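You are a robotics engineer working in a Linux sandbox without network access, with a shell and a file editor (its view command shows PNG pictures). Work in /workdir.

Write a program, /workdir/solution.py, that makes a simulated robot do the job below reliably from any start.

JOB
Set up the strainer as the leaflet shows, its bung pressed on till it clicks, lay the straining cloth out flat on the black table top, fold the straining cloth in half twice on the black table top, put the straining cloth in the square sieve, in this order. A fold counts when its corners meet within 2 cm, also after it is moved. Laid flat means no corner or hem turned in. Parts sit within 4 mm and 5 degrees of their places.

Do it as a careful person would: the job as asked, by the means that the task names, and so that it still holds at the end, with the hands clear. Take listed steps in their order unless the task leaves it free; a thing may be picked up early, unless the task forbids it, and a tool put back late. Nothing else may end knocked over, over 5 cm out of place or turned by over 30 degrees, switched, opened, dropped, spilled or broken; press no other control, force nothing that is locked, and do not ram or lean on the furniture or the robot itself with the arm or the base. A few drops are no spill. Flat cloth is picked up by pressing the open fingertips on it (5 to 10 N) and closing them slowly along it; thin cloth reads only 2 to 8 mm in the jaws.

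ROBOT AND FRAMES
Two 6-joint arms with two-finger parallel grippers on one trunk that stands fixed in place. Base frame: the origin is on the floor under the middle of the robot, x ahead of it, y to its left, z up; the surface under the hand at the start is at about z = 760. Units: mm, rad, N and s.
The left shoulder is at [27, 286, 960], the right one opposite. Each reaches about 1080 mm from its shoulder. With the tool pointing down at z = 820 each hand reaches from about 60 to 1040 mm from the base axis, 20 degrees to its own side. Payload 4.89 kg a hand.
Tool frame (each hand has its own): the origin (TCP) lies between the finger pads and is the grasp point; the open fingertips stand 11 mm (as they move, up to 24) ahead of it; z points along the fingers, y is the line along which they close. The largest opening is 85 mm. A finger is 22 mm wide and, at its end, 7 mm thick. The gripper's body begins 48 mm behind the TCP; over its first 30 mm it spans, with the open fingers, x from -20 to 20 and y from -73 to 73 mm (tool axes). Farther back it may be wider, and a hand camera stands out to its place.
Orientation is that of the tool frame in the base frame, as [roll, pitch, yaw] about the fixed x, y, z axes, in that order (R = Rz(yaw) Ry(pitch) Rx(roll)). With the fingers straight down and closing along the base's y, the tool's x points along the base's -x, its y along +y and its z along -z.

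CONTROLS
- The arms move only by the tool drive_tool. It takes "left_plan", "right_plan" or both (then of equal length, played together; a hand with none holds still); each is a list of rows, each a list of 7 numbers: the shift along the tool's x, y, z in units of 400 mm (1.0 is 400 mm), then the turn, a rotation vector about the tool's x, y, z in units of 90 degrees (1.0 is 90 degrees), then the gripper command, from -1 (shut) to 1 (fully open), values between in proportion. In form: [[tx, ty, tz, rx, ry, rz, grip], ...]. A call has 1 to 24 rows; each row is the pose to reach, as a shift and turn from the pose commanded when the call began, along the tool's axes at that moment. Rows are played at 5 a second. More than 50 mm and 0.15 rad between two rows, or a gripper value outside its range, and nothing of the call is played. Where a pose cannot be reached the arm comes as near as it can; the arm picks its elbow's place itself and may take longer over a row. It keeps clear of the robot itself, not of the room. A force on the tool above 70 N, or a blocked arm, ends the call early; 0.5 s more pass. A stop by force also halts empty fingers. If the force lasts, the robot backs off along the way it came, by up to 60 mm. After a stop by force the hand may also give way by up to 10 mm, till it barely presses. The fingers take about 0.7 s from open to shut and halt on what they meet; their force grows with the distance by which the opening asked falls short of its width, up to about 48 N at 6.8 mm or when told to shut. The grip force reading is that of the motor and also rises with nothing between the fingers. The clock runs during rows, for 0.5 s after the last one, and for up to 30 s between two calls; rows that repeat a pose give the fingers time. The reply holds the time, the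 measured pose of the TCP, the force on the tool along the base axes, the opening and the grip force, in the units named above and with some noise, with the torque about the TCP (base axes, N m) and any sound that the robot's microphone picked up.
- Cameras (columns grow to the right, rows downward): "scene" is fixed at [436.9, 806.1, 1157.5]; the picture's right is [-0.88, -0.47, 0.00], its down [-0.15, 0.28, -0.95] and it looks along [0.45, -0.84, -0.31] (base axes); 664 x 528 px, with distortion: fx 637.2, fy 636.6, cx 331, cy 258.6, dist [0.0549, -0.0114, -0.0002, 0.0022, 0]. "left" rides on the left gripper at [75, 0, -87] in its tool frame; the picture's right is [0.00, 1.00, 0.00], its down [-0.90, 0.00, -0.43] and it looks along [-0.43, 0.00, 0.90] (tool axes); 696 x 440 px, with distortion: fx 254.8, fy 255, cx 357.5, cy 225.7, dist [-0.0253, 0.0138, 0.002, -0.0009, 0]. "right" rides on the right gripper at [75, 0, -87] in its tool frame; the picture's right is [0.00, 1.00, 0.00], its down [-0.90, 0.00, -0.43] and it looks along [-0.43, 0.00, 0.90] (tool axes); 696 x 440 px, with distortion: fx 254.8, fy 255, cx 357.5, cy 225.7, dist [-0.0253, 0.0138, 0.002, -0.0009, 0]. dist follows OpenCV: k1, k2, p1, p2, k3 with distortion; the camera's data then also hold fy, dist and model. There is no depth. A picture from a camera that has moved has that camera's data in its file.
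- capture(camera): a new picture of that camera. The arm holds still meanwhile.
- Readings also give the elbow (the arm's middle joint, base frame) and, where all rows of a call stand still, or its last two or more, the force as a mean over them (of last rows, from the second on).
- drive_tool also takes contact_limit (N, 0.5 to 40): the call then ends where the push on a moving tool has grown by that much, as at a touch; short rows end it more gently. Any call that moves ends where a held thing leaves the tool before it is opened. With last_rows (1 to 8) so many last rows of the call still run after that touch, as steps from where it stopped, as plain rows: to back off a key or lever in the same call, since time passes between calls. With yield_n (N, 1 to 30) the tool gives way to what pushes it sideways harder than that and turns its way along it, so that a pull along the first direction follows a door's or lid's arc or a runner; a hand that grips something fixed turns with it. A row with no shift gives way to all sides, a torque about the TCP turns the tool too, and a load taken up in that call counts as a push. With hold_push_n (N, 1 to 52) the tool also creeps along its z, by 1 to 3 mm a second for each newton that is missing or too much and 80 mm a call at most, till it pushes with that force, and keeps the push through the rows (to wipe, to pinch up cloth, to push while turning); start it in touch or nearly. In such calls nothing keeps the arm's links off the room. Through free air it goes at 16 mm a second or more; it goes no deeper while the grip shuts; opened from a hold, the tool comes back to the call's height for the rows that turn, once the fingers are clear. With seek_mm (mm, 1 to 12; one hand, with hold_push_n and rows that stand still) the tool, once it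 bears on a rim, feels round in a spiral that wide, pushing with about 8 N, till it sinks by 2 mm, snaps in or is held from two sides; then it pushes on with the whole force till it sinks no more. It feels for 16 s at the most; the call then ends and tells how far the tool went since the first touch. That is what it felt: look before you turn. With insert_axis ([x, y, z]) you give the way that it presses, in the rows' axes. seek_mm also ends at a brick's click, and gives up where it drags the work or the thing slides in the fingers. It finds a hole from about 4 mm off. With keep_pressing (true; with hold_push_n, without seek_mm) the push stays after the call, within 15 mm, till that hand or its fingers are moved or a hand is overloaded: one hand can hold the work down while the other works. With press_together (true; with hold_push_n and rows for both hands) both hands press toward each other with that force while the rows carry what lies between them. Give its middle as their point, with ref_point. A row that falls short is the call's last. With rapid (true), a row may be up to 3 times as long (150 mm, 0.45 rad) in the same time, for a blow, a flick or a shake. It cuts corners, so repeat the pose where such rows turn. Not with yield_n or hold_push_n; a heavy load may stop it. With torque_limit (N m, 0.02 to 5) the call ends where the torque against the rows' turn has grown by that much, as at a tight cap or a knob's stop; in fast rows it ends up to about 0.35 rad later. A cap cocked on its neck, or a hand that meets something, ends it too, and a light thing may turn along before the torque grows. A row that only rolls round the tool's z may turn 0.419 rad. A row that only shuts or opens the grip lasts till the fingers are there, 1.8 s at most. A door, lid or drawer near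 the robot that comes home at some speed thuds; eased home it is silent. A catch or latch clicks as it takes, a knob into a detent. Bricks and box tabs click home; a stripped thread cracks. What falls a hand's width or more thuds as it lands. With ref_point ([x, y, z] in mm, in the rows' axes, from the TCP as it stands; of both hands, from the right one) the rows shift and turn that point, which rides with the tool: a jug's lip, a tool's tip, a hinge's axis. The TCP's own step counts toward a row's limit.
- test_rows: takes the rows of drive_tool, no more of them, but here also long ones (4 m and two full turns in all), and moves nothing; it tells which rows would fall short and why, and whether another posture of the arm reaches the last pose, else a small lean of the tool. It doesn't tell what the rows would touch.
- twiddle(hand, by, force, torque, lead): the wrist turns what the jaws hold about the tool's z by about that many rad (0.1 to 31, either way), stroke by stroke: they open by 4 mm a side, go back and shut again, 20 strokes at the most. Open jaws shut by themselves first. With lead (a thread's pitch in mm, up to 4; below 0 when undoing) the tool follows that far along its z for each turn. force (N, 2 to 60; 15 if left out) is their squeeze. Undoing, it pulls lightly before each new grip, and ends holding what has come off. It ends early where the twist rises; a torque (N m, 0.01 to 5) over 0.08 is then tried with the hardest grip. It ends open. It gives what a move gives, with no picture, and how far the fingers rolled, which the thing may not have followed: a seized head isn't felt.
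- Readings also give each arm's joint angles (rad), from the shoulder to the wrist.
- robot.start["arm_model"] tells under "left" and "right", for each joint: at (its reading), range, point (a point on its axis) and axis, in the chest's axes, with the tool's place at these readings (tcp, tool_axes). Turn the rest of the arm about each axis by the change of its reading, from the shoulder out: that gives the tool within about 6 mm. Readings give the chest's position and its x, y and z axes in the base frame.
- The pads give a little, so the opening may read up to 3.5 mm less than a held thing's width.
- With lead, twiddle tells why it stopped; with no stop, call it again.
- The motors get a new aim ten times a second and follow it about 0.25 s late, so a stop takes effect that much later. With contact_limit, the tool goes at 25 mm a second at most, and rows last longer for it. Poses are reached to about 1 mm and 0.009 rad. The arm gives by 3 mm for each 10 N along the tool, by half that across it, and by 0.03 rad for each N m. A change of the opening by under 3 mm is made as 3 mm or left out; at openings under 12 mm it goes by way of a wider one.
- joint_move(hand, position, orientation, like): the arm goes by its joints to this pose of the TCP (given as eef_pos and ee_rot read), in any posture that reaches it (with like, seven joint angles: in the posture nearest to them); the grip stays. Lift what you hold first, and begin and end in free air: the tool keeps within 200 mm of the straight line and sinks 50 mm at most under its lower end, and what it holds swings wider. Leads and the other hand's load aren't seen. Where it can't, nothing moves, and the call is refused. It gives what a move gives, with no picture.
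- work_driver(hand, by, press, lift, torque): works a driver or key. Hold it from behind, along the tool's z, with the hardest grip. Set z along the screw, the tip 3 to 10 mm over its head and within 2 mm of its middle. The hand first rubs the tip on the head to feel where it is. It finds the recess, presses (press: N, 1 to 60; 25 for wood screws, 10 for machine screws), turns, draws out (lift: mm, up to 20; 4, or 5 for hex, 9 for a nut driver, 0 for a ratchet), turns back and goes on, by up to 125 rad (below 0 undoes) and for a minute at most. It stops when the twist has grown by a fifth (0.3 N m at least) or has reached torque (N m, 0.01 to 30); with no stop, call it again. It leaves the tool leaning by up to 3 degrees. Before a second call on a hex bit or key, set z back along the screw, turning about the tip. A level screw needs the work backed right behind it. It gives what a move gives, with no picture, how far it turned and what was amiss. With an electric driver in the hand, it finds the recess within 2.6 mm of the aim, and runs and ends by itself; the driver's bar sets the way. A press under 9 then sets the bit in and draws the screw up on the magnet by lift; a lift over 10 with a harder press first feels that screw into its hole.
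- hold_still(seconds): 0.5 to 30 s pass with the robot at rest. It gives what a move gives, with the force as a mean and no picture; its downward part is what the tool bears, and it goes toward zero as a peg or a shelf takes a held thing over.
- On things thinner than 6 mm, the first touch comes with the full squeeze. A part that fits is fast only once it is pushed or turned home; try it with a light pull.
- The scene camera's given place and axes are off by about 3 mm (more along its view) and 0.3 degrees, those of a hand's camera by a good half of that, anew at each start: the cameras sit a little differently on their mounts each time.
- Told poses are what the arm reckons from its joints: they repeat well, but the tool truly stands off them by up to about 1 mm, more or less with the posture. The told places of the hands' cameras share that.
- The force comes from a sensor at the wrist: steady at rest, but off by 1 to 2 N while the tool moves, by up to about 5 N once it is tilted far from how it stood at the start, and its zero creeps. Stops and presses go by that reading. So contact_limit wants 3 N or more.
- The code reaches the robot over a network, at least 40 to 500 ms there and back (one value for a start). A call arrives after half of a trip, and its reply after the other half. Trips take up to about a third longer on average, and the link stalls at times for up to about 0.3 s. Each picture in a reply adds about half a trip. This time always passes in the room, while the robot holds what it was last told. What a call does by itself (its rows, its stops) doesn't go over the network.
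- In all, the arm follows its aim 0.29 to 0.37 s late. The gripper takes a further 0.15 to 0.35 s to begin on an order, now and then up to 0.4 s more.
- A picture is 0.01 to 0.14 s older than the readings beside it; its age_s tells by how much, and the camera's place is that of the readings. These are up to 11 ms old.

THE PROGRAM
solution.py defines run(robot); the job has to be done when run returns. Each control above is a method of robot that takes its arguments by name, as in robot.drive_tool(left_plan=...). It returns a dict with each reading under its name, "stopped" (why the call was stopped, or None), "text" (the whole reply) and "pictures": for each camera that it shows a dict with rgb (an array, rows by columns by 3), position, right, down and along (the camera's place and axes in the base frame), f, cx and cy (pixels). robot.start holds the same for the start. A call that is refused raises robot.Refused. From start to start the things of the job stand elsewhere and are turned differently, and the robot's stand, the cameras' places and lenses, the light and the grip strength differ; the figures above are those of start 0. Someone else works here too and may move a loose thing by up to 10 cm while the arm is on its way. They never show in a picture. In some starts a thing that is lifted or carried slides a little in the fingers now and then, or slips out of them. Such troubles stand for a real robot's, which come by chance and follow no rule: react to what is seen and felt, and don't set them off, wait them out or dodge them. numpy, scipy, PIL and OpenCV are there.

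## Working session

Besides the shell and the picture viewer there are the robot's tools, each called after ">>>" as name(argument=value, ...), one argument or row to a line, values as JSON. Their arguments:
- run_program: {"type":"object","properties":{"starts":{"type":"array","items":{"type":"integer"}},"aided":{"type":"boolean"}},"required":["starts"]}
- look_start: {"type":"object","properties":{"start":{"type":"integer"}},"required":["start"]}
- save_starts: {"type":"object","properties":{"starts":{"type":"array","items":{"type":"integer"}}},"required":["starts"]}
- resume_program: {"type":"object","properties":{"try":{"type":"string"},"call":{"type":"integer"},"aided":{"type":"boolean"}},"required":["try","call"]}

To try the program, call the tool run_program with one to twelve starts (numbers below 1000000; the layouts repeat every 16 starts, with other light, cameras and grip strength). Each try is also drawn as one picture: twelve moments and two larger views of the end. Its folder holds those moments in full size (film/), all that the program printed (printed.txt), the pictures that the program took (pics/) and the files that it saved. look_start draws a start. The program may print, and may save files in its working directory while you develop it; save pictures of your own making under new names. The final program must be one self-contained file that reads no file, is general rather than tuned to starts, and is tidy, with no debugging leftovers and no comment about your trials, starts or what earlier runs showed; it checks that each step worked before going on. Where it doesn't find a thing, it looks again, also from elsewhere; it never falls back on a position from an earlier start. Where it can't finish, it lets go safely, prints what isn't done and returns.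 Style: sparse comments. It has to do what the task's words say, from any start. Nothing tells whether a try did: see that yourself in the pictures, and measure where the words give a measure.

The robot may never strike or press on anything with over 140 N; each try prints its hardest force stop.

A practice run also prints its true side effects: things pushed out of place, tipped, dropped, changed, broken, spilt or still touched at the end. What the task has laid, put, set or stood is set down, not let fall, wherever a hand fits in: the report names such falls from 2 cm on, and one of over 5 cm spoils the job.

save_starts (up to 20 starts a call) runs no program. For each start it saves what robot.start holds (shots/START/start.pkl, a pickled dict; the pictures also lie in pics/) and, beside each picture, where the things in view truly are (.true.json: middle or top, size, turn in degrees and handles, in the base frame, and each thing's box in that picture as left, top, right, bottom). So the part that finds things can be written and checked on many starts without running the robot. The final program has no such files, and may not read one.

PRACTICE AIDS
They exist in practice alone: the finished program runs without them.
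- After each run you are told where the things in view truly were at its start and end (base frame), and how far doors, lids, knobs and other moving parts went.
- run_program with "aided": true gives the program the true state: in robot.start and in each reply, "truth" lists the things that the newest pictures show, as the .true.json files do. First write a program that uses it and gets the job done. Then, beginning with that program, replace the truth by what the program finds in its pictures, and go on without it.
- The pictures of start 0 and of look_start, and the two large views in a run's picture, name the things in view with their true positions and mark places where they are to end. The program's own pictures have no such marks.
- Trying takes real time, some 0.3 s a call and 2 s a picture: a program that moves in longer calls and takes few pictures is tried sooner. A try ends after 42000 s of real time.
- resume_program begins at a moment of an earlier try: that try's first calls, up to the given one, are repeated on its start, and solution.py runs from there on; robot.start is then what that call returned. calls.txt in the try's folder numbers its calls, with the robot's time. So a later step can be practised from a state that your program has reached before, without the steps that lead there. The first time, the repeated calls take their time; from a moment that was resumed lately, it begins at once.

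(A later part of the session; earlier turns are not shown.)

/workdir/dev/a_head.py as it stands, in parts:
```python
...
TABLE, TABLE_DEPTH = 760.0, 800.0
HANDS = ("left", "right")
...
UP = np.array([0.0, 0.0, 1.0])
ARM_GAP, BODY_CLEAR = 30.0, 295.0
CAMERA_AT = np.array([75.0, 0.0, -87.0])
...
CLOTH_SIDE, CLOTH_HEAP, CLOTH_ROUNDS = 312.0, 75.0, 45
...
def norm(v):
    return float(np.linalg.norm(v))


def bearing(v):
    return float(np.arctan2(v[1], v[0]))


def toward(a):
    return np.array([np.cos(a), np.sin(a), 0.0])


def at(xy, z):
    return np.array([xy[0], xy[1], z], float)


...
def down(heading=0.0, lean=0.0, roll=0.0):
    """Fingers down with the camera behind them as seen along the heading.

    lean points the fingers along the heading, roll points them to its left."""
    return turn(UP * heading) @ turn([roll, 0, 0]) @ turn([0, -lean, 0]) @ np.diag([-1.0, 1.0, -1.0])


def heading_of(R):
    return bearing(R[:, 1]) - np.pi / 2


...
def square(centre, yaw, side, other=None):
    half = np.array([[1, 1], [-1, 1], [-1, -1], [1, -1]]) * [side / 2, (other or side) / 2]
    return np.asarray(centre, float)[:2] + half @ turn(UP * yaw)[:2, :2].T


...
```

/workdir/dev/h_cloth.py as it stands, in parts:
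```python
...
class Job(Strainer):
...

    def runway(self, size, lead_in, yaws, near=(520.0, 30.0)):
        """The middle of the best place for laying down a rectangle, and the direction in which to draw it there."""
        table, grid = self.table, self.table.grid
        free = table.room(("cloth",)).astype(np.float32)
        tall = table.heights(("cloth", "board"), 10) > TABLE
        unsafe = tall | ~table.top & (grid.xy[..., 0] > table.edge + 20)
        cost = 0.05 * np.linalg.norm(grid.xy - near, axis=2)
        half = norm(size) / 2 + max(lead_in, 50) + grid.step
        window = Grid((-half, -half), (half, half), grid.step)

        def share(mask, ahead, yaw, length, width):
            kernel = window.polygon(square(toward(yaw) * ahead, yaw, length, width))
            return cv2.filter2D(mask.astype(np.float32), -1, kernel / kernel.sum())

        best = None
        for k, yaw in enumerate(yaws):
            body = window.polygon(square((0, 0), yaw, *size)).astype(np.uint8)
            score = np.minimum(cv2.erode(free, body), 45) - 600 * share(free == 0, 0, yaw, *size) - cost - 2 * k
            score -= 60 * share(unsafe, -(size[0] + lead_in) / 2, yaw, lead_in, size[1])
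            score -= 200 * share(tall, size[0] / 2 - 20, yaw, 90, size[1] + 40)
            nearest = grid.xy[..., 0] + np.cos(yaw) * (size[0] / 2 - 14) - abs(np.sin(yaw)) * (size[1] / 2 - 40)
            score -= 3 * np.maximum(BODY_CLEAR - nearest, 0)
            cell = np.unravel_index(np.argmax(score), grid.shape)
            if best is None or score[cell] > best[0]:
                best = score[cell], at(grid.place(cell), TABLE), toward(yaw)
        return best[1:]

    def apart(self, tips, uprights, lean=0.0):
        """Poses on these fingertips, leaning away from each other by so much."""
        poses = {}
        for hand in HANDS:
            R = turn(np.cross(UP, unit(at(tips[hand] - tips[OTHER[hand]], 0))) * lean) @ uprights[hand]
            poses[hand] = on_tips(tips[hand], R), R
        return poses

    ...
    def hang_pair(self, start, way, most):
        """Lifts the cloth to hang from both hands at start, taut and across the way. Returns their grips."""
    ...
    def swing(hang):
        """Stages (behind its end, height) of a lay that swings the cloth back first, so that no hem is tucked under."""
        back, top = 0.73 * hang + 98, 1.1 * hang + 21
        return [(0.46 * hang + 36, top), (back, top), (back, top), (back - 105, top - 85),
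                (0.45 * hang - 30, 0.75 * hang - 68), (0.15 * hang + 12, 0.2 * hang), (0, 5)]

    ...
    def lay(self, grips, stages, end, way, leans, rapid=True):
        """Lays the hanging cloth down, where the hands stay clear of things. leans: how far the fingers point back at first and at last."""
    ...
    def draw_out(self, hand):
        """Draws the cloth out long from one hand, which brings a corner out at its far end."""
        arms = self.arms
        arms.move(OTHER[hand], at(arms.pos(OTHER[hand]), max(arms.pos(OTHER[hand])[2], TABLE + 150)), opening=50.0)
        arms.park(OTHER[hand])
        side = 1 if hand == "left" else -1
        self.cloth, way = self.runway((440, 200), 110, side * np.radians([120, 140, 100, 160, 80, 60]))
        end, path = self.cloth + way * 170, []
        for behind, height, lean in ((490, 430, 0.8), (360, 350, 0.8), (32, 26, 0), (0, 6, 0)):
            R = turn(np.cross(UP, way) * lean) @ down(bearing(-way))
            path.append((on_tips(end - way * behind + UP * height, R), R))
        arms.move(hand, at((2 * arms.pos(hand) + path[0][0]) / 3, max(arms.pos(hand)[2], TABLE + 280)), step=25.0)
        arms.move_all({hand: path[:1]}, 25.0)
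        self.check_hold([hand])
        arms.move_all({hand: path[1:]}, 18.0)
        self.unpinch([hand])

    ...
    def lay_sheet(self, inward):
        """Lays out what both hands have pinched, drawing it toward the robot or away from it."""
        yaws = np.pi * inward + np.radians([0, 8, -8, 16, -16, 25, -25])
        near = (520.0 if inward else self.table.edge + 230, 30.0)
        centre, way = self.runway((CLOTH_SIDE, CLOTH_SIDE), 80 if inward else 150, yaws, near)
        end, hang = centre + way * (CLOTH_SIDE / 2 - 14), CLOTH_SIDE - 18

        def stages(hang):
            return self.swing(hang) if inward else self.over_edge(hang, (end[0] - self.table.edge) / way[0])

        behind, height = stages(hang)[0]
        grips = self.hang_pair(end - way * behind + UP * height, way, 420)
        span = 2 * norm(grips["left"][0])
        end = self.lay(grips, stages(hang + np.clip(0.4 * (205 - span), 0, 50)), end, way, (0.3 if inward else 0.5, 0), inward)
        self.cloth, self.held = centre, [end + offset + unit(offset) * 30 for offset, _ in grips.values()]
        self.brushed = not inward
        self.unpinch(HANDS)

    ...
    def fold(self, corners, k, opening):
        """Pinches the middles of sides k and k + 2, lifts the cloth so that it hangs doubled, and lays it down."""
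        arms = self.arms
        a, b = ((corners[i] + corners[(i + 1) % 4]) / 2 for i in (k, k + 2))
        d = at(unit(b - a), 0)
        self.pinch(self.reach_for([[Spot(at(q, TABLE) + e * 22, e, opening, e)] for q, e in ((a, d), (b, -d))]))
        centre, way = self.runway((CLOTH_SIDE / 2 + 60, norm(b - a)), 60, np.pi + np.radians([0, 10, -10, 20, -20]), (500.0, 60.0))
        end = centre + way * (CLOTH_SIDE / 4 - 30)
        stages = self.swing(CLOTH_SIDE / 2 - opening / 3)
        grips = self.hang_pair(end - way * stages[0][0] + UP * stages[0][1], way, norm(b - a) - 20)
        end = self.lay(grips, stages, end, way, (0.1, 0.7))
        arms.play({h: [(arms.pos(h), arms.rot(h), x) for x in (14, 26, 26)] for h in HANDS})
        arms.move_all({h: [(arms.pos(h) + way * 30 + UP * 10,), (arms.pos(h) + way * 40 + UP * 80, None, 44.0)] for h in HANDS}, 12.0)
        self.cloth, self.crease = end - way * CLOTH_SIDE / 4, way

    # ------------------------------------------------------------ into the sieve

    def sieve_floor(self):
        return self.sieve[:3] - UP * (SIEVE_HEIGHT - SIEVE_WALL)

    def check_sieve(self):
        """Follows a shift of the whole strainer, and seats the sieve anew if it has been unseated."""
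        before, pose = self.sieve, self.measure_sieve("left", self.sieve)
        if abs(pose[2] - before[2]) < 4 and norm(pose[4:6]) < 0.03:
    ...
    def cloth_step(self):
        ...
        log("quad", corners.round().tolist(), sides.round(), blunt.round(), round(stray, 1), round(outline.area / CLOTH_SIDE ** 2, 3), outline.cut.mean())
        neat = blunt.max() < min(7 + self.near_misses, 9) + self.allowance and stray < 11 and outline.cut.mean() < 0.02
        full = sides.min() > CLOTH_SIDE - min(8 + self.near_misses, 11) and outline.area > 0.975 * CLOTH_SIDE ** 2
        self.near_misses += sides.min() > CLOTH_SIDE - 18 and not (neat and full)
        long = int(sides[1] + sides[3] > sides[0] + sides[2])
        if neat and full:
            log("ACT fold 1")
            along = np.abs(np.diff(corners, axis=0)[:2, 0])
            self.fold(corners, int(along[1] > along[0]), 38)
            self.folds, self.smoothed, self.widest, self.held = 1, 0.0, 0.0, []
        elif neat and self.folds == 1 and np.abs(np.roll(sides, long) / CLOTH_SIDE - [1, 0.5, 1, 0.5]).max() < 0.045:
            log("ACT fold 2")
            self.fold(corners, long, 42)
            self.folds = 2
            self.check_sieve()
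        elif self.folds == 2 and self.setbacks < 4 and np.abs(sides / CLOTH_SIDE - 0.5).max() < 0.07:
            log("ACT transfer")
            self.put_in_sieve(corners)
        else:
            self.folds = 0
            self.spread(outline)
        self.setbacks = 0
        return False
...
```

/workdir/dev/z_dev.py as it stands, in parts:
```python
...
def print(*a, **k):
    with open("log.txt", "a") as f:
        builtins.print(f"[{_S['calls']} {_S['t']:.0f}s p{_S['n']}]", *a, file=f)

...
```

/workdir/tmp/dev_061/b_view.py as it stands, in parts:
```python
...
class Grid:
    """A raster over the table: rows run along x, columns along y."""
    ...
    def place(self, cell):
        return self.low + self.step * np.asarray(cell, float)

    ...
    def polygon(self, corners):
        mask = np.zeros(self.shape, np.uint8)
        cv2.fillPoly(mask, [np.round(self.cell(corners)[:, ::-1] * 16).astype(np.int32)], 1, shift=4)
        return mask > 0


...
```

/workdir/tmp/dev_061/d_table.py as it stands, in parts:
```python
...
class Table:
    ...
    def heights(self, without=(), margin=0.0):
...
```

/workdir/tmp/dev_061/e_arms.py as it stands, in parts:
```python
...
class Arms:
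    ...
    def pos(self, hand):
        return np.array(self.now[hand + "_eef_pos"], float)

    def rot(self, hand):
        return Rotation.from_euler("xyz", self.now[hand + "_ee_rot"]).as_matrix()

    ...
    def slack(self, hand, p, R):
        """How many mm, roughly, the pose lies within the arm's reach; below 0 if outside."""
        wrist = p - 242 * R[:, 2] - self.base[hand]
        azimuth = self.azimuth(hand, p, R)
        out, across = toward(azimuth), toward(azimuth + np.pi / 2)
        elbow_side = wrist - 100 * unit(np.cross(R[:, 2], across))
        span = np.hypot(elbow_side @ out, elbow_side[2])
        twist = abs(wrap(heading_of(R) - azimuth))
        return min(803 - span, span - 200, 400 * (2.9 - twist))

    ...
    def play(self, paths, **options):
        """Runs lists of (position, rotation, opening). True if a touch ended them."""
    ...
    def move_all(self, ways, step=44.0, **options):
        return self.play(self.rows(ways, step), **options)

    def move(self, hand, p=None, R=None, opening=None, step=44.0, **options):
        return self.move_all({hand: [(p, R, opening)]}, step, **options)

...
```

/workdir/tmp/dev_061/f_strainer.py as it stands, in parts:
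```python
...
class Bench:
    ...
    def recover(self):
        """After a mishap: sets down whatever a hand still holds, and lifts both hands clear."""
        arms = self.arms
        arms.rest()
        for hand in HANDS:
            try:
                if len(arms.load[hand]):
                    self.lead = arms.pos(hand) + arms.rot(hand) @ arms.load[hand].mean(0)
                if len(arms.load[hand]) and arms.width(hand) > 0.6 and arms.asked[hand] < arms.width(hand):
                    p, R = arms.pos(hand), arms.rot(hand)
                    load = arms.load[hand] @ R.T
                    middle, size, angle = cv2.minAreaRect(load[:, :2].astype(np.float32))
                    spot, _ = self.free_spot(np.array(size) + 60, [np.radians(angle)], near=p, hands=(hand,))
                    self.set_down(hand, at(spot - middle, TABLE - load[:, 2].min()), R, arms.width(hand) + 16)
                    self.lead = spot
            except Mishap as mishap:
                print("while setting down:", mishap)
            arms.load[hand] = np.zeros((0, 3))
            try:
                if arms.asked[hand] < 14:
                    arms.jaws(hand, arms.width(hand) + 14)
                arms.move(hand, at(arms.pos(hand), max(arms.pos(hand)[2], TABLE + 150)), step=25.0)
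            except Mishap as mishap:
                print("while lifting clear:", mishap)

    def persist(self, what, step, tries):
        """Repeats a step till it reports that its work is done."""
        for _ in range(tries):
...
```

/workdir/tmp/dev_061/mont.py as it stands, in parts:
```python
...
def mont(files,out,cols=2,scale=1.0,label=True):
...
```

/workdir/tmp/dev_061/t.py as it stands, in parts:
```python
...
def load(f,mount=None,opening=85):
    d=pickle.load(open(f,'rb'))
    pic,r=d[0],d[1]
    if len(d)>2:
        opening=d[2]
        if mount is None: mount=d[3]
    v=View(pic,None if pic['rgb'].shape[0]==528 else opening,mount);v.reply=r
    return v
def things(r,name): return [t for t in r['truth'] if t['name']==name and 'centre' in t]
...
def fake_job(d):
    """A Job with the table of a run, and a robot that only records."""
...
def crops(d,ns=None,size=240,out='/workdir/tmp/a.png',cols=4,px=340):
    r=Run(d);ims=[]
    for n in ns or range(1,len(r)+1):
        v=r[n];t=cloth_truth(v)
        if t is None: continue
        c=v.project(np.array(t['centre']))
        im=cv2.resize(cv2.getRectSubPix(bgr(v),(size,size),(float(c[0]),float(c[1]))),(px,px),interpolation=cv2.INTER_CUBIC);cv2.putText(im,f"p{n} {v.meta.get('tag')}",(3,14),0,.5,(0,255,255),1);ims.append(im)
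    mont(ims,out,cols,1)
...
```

>>> resume_program(
  try="062_start44",
  call=285,
  aided=true,
)

```text
start 44: the program ran to its end; ended at 786 s after 75 calls; force stops 0; side effects: none; picture: runs/067_start44/film.png
truly, at the start (base frame, mm): straining pan middle [727.0, 451.0, 790.0], turned 103.0 degrees; support bar middle [528.0, -228.0, 781.0], turned -103.0 degrees; support bar middle [572.0, -239.0, 781.0], turned -103.0 degrees; support bar middle [617.0, -250.0, 781.0], turned -103.0 degrees; square sieve middle [807.0, -313.0, 786.0], turned 33.0 degrees; drain bung middle [527.0, 192.0, 772.0], turned -175.0 degrees; straining cloth middle [718.0, 46.0, 780.0], its own corners [[692.0, 30.0, 761.0], [756.0, -39.0, 761.0], [773.0, 38.0, 816.0], [611.0, 144.0, 761.0]], 23% lying open; black table top top [725.0, 100.0, 760.0], turned 0.0 degrees; square sieve top [807.0, -313.0, 772.0], turned 33.0 degrees; sieve board middle [691.0, -268.0, 768.0], turned -103.0 degrees
truly, at the end (base frame, mm): straining pan middle [727.0, 451.0, 790.0], turned 103.0 degrees; support bar middle [660.0, 437.0, 803.0], turned -77.0 degrees; support bar middle [728.0, 451.0, 803.0], turned -77.0 degrees; support bar middle [796.0, 467.0, 803.0], turned -78.0 degrees; square sieve middle [728.0, 451.0, 827.0], turned 12.0 degrees; straining cloth middle [520.0, 107.0, 762.0], its own corners [[593.0, 262.0, 761.0], [589.0, -50.0, 761.0], [591.0, -52.0, 767.0], [593.0, 262.0, 762.0]], 53% lying open; black table top top [725.0, 100.0, 760.0], turned 0.0 degrees; square sieve top [728.0, 451.0, 813.0], turned 102.0 degrees; sieve board middle [691.0, -268.0, 768.0], turned -103.0 degrees
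RuntimeError: dev cap
```

```bash
cd /workdir; d=$(ls runs | tail -1); dev/lg2 ${d%_*} 44; grep "truth" runs/$d/log.txt | tail -7 | cut -c1-170; rm -f tmp/a.png; dev/py <<E
r=Run('$d');crops('$d',[n+1 for n,m in enumerate(r.meta) if m['tag']],size=260,cols=5,px=280)
E
```

```text
== 44

3 p2 393,-53 680,-25 694,256 389,261 o0.93 a0.95 S293/293/313/317 b8 s13 |smooth
18 p4 389,-51 684,-47 691,252 381,260 o0.95 a0.97 S308/295/316/315 b4 s11 |pair st0 r666,241 l404,248 w1.7/1.7 sp232 away@670,103
39 p7 376,231 393,-74 679,-64 682,244 o0.95 a0.97 S295/313/310/313 b8 s8 |smooth
54 p9 373,233 389,-78 694,-67 686,245 o0.97 a1.00 S311/316/316/316 b4 s4 |fold 1 r539,-52 l529,220 w1.9/1.9 sp276 tow@453,106 !the left hand can't get there !while lifting clear: the left hand can't get there !the left hand can't get there !    if _S["mishaps"] > _S.get("cap", 8): raise RuntimeError("dev cap") !RuntimeError: dev cap
[18 648s p4]    truth [[389, -51, 761], [684, -47, 761], [691, 252, 762], [381, 260, 761]] 773.0 0.95 [295 299 310 311]
[28 673s p5]    truth [[442, 208, 811], [474, -63, 843], [461, -30, 1061], [467, 231, 1069]] 1095.0 0.16 [274 220 261 260]
[38 705s p6]    truth [[376, 231, 761], [393, -74, 772], [679, -64, 761], [682, 244, 761]] 773.0 0.95 [305 286 308 306]
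[39 705s p7]    truth [[376, 231, 761], [393, -74, 772], [679, -64, 761], [682, 244, 761]] 773.0 0.95 [305 286 308 306]
[53 731s p8]    truth [[373, 233, 761], [389, -78, 767], [694, -67, 761], [686, 245, 761]] 767.0 0.97 [311 305 312 313]
[54 731s p9]    truth [[373, 233, 761], [389, -78, 767], [694, -67, 761], [686, 245, 761]] 767.0 0.97 [311 305 312 313]
[63 767s p10]    truth [[556, 261, 798], [543, -47, 802], [544, -52, 808], [557, 260, 799]] 954.0 0.08 [308   7 312   1]
```

View /workdir/tmp/a.png

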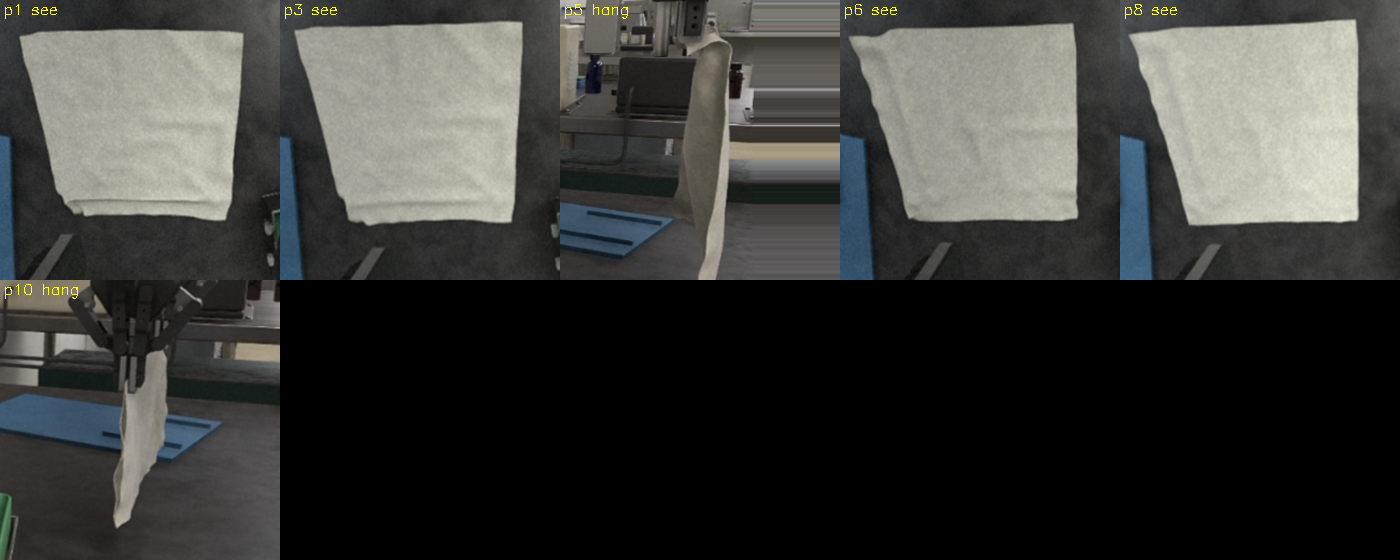

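```bash
cd /workdir; tail -n 60 runs/067_start44/log.txt | grep -v "^ \|truth" | tail -12 | cut -c1-330; dev/py <<'E'
im=cv2.imread('/workdir/runs/067_start44/film.png');cv2.imwrite('/workdir/tmp/a.png',im[600:])
r=Run('067_start44');print({k:v for k,v in r.meta[-1]['now'].items() if 'left' in k})
E
```

```text
[72 782s p10]    >> left hand out of reach, approached as far as the arm can: row 1 (row 1: the arm would meet the robot's body; short by 22.0 mm and 0.0 rad)
[72 782s p10] while lifting clear: the left hand can't get there
[74 785s p10]    >> left hand out of reach, approached as far as the arm can: row 1 (row 1: the arm would meet the robot's body; short by 37.0 mm and 0.0 rad)
[74 785s p10] the cloth: the left hand can't get there
[75 786s p10] Traceback (most recent call last):
<run_path>.Mishap: the left hand can't get there

During handling of the above exception, another exception occurred:

Traceback (most recent call last):
RuntimeError: dev cap

{'left_eef_pos': [554.2, 247.3, 962.5], 'left_ee_rot': [3.14, 0.002, 1.571], 'left_ft_force': [0.5, -2.5, -0.3], 'left_wrist_torque': [-0.05, 0.09, 0.02], 'left_gripper_width': 1.9, 'left_grasp_force': 46.3, 'left_joint angles': [0.077, 0.131, 0.0, 1.908, 2.04, 1.569, -1.494], 'left_elbow': [115.0, 409.1, 1381.0], "left joints allow a turn about the tool's z of": [1.571, -4.538], 'stopped in row 6 (left hand)': "the force on the tool changed by as much as was asked; the commanded pose now lies on the row's line, as far along as the tool got"}
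```

View /workdir/tmp/a.png

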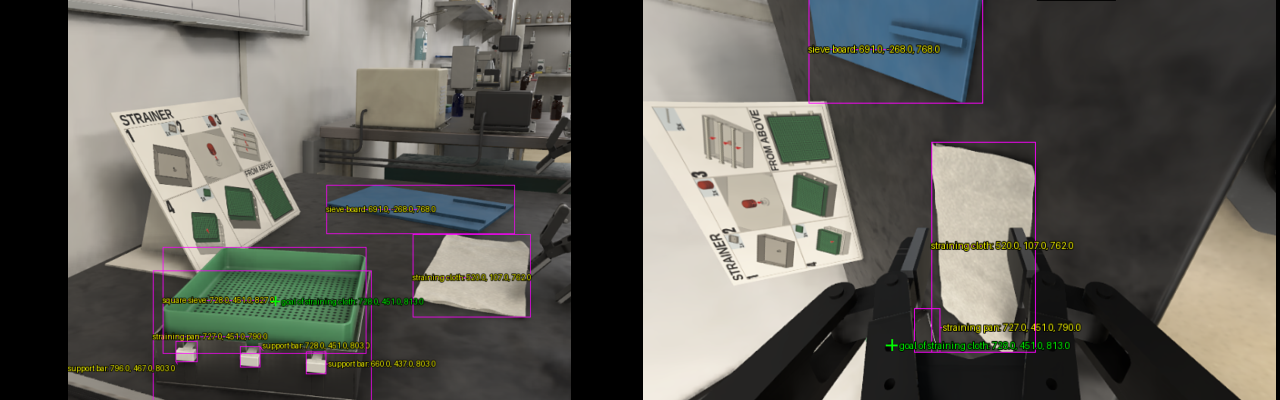

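```bash
cd /workdir; python3 - <<'E'
def sub(a,b):
    global s
    assert s.count(a)>=1,a
    s=s.replace(a,b)
def between(a,b,new):
    global s
    i=s.index(a);j=s.index(b,i);s=s[:i]+new+s[j:]
p='dev/a_head.py';s=open(p).read()
sub('BODY_CLEAR = 30.0, 295.0','BODY_CLEAR = 30.0, 272.0')
open(p,'w').write(s)
p='dev/e_arms.py';s=open(p).read()
sub('return min(803 - span, span - 200, 400 * (2.9 - twist))','return min(803 - span, span - 200, norm(wrist[:2]) - BODY_CLEAR, 400 * (2.9 - twist))')
open(p,'w').write(s)
p='dev/f_strainer.py';s=open(p).read()
sub('''                print("while lifting clear:", mishap)
''','''                print("while lifting clear:", mishap)
                with suppress(Mishap):
                    arms.move(hand, arms.pos(hand) + UP * 40, down(heading_of(arms.rot(hand))), step=10.0)
''')
open(p,'w').write(s)
p='dev/h_cloth.py';s=open(p).read()
between('    def runway(','    def apart(','''    def runway(self, size, lead_in, yaws, near=(520.0, 30.0), leans=(0.0,)):
        """The middle of the best place for laying down a rectangle, the direction in which to draw it, and the hands' last lean."""
        table, grid = self.table, self.table.grid
        free = table.room(("cloth",)).astype(np.float32)
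        tall = table.heights(("cloth", "board"), 10) > TABLE
        unsafe = tall | ~table.top & (grid.xy[..., 0] > table.edge + 20)
        cost = 0.05 * np.linalg.norm(grid.xy - near, axis=2)
        half = norm(size) / 2 + max(lead_in, 50) + grid.step
        window = Grid((-half, -half), (half, half), grid.step)

        def share(mask, ahead, yaw, length, width):
            kernel = window.polygon(square(toward(yaw) * ahead, yaw, length, width))
            return cv2.filter2D(mask.astype(np.float32), -1, kernel / kernel.sum())

        best = None
        for k, yaw in enumerate(yaws):
            body = window.polygon(square((0, 0), yaw, *size)).astype(np.uint8)
            score = np.minimum(cv2.erode(free, body), 45) - 600 * share(free == 0, 0, yaw, *size) - cost - 2 * k
            score -= 60 * share(unsafe, -(size[0] + lead_in) / 2, yaw, lead_in, size[1])
            score -= 200 * share(tall, size[0] / 2 - 20, yaw, 90, size[1] + 40)
            for lean in leans:
                wrists = square(toward(yaw) * (size[0] / 2 - 14 + 266 * np.sin(lean)), yaw, 0, size[1] - 50)
                room = np.min([np.linalg.norm(grid.xy + w - base[:2], axis=2) for w in wrists[1:3] for base in self.arms.base.values()], 0)
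                total = score - 3 * np.maximum(BODY_CLEAR + 12 - room, 0) - 100 * (leans[0] - lean)
                cell = np.unravel_index(np.argmax(total), grid.shape)
                if best is None or total[cell] > best[0]:
                    best = total[cell], at(grid.place(cell), TABLE), toward(yaw), lean
        return best[1:]

''')
sub('self.cloth, way = self.runway((440','self.cloth, way, _ = self.runway((440')
sub('centre, way = self.runway((CLOTH_SIDE, CLOTH_SIDE)','centre, way, _ = self.runway((CLOTH_SIDE, CLOTH_SIDE)')
between('        centre, way = self.runway((CLOTH_SIDE / 2 + 60','    # ------------------------------------------------------------ into the sieve','''        yaws = np.pi + np.radians([0, 10, -10, 20, -20, -30])
        centre, way, lean = self.runway((CLOTH_SIDE / 2 + 24, norm(b - a)), 60, yaws, (500.0, 60.0), (0.7, 0.55, 0.4, 0.25))
        end = centre + way * (CLOTH_SIDE / 4 - 14)
        stages = self.swing(CLOTH_SIDE / 2 - opening / 3)
        grips = self.hang_pair(end - way * stages[0][0] + UP * stages[0][1], way, norm(b - a) - 20)
        end = self.lay(grips, stages, end, way, (0.1, lean))
        self.cloth, self.crease, self.folds = end - way * CLOTH_SIDE / 4, way, self.folds + 1
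        arms.play({h: [(arms.pos(h), arms.rot(h), x) for x in (14, 26, 26)] for h in HANDS})
        arms.move_all({h: [(arms.pos(h) + way * 25 + UP * 12,), (arms.pos(h) + way * 35 + UP * 85, R, 44.0)]
                       for h, (_, R) in grips.items()}, 12.0)

''')
sub('''            self.fold(corners, int(along[1] > along[0]), 38)
            self.folds, self.smoothed, self.widest, self.held = 1, 0.0, 0.0, []
''','''            self.folds, self.smoothed, self.widest, self.held = 0, 0.0, 0.0, []
            self.fold(corners, int(along[1] > along[0]), 38)
''')
sub('''            self.folds = 2
''','')
open(p,'w').write(s)
E
dev/py <<'E'
r,job=fake_job('067_start44');ims=[]
for s in range(16):
    st=pickle.load(open(f'/workdir/tmp/table{s}.pkl','rb'));t=job.table;t.__dict__.update(st|{'grid':t.grid});t.edge=t.grid.xy[t.top][:,0].min()-4
    for k in list(t.things):
        if k not in('pan','board','walls'): t.things.pop(k)
    g=t.grid;im=np.zeros(g.shape+(3,),np.uint8);im[t.top]=70;h=t.heights()-TABLE;im[h>0]=(120,60,0);im[h>30]=(0,120,0)
    out=[];free=t.room()>0
    def draw(c,w,size,col):
        q=square(c,bearing(w),*size);cv2.polylines(im,[g.cell(q)[:,::-1].astype(np.int32)],True,col,1);return round(100*(g.polygon(q)&~free).sum()/g.polygon(q).sum(),1)
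    for inward,col in((1,(0,0,255)),(0,(0,255,255))):
        c,w,_=job.runway((312,312),80 if inward else 150,np.pi*inward+np.radians([0,8,-8,16,-16,25,-25]),(520. if inward else t.edge+230,30.));out.append((c[:2].astype(int).tolist(),int(np.degrees(bearing(w))),draw(c,w,(312,312),col)))
    for wd,col in((314,(255,255,255)),(158,(255,0,255))):
        c,w,l=job.runway((180,wd),60,np.pi+np.radians([0,10,-10,20,-20,-30]),(500.,60.),(.7,.55,.4,.25));out.append((c[:2].astype(int).tolist(),int(np.degrees(bearing(w))),l,draw(c,w,(160,wd),col)))
    print(s,int(t.edge),*[str(o).replace('np.float64','') for o in out])
    im=np.ascontiguousarray(im[::-1,::-1][60:,70:-90]);cv2.putText(im,str(s),(3,14),0,.5,(255,255,255),1);ims.append(im)
mont(ims,'/workdir/tmp/a.png',4,.85)
E
```

```text
0 350 ([555, 1], 180, (0.0)) ([579, 1], 0, (0.0)) ([501, 61], 180, 0.7, (0.0)) ([501, 61], 180, 0.7, (0.0))
1 257 ([519, 109], 180, (0.0)) ([486, 109], 0, (0.0)) ([528, 109], 180, 0.7, (0.0)) ([501, 61], 180, 0.7, (0.0))
2 257 ([429, -86], 180, (0.0)) ([426, -89], 0, (0.0)) ([393, -8], 180, 0.7, (0.0)) ([423, 13], 180, 0.7, (0.0))
3 350 ([555, 13], 180, (0.0)) ([579, 10], 0, (0.0)) ([501, 61], 180, 0.7, (0.0)) ([501, 61], 180, 0.7, (0.0))
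4 302 ([519, 85], 180, (0.0)) ([531, 85], 0, (0.0)) ([507, 85], 180, 0.7, (0.0)) ([501, 61], 180, 0.7, (0.0))
5 347 ([555, 1], 180, (0.0)) ([558, 1], 0, (0.0)) ([501, 61], 180, 0.7, (0.0)) ([501, 61], 180, 0.7, (0.0))
6 254 ([510, 97], 180, (0.0)) ([447, 100], 0, (0.0)) ([492, 133], -160, 0.7, (0.0)) ([501, 61], 180, 0.7, (0.0))
7 206 ([519, 25], -172, (0.0)) ([432, 28], 0, (0.0)) ([405, 28], -170, 0.7, (0.0)) ([501, 61], 180, 0.7, (0.0))
8 203 ([417, 88], -172, (0.0)) ([408, 103], 0, (0.0)) ([414, 73], -160, 0.7, (0.0)) ([501, 61], 180, 0.7, (0.0))
9 206 ([519, 31], 180, (0.0)) ([435, 31], 0, (0.0)) ([501, 61], 180, 0.7, (0.0)) ([501, 61], 180, 0.7, (0.0))
10 209 ([504, 22], 180, (0.0)) ([438, 22], 0, (0.0)) ([501, 19], 180, 0.7, (0.0)) ([501, 61], 180, 0.7, (0.0))
11 206 ([513, 67], 180, (0.0)) ([426, 52], 0, (0.0)) ([501, 61], 180, 0.7, (0.0)) ([501, 61], 180, 0.7, (0.0))
12 302 ([519, 100], 180, (0.0)) ([531, 100], 0, (0.0)) ([522, 100], 180, 0.7, (0.0)) ([501, 61], 180, 0.7, (0.0))
13 254 ([519, 40], 180, (0.0)) ([483, 37], 0, (0.0)) ([501, 61], 180, 0.7, (0.0)) ([501, 61], 180, 0.7, (0.0))
14 350 ([555, -38], 180, (0.0)) ([558, -38], 0, (0.0)) ([492, 25], 180, 0.7, (0.0)) ([501, 61], 180, 0.7, (0.0))
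15 203 ([495, 109], 172, (0.5)) ([384, 136], 0, (0.0)) ([528, 103], 170, 0.7, (0.9)) ([501, 79], 180, 0.7, (0.0))
```

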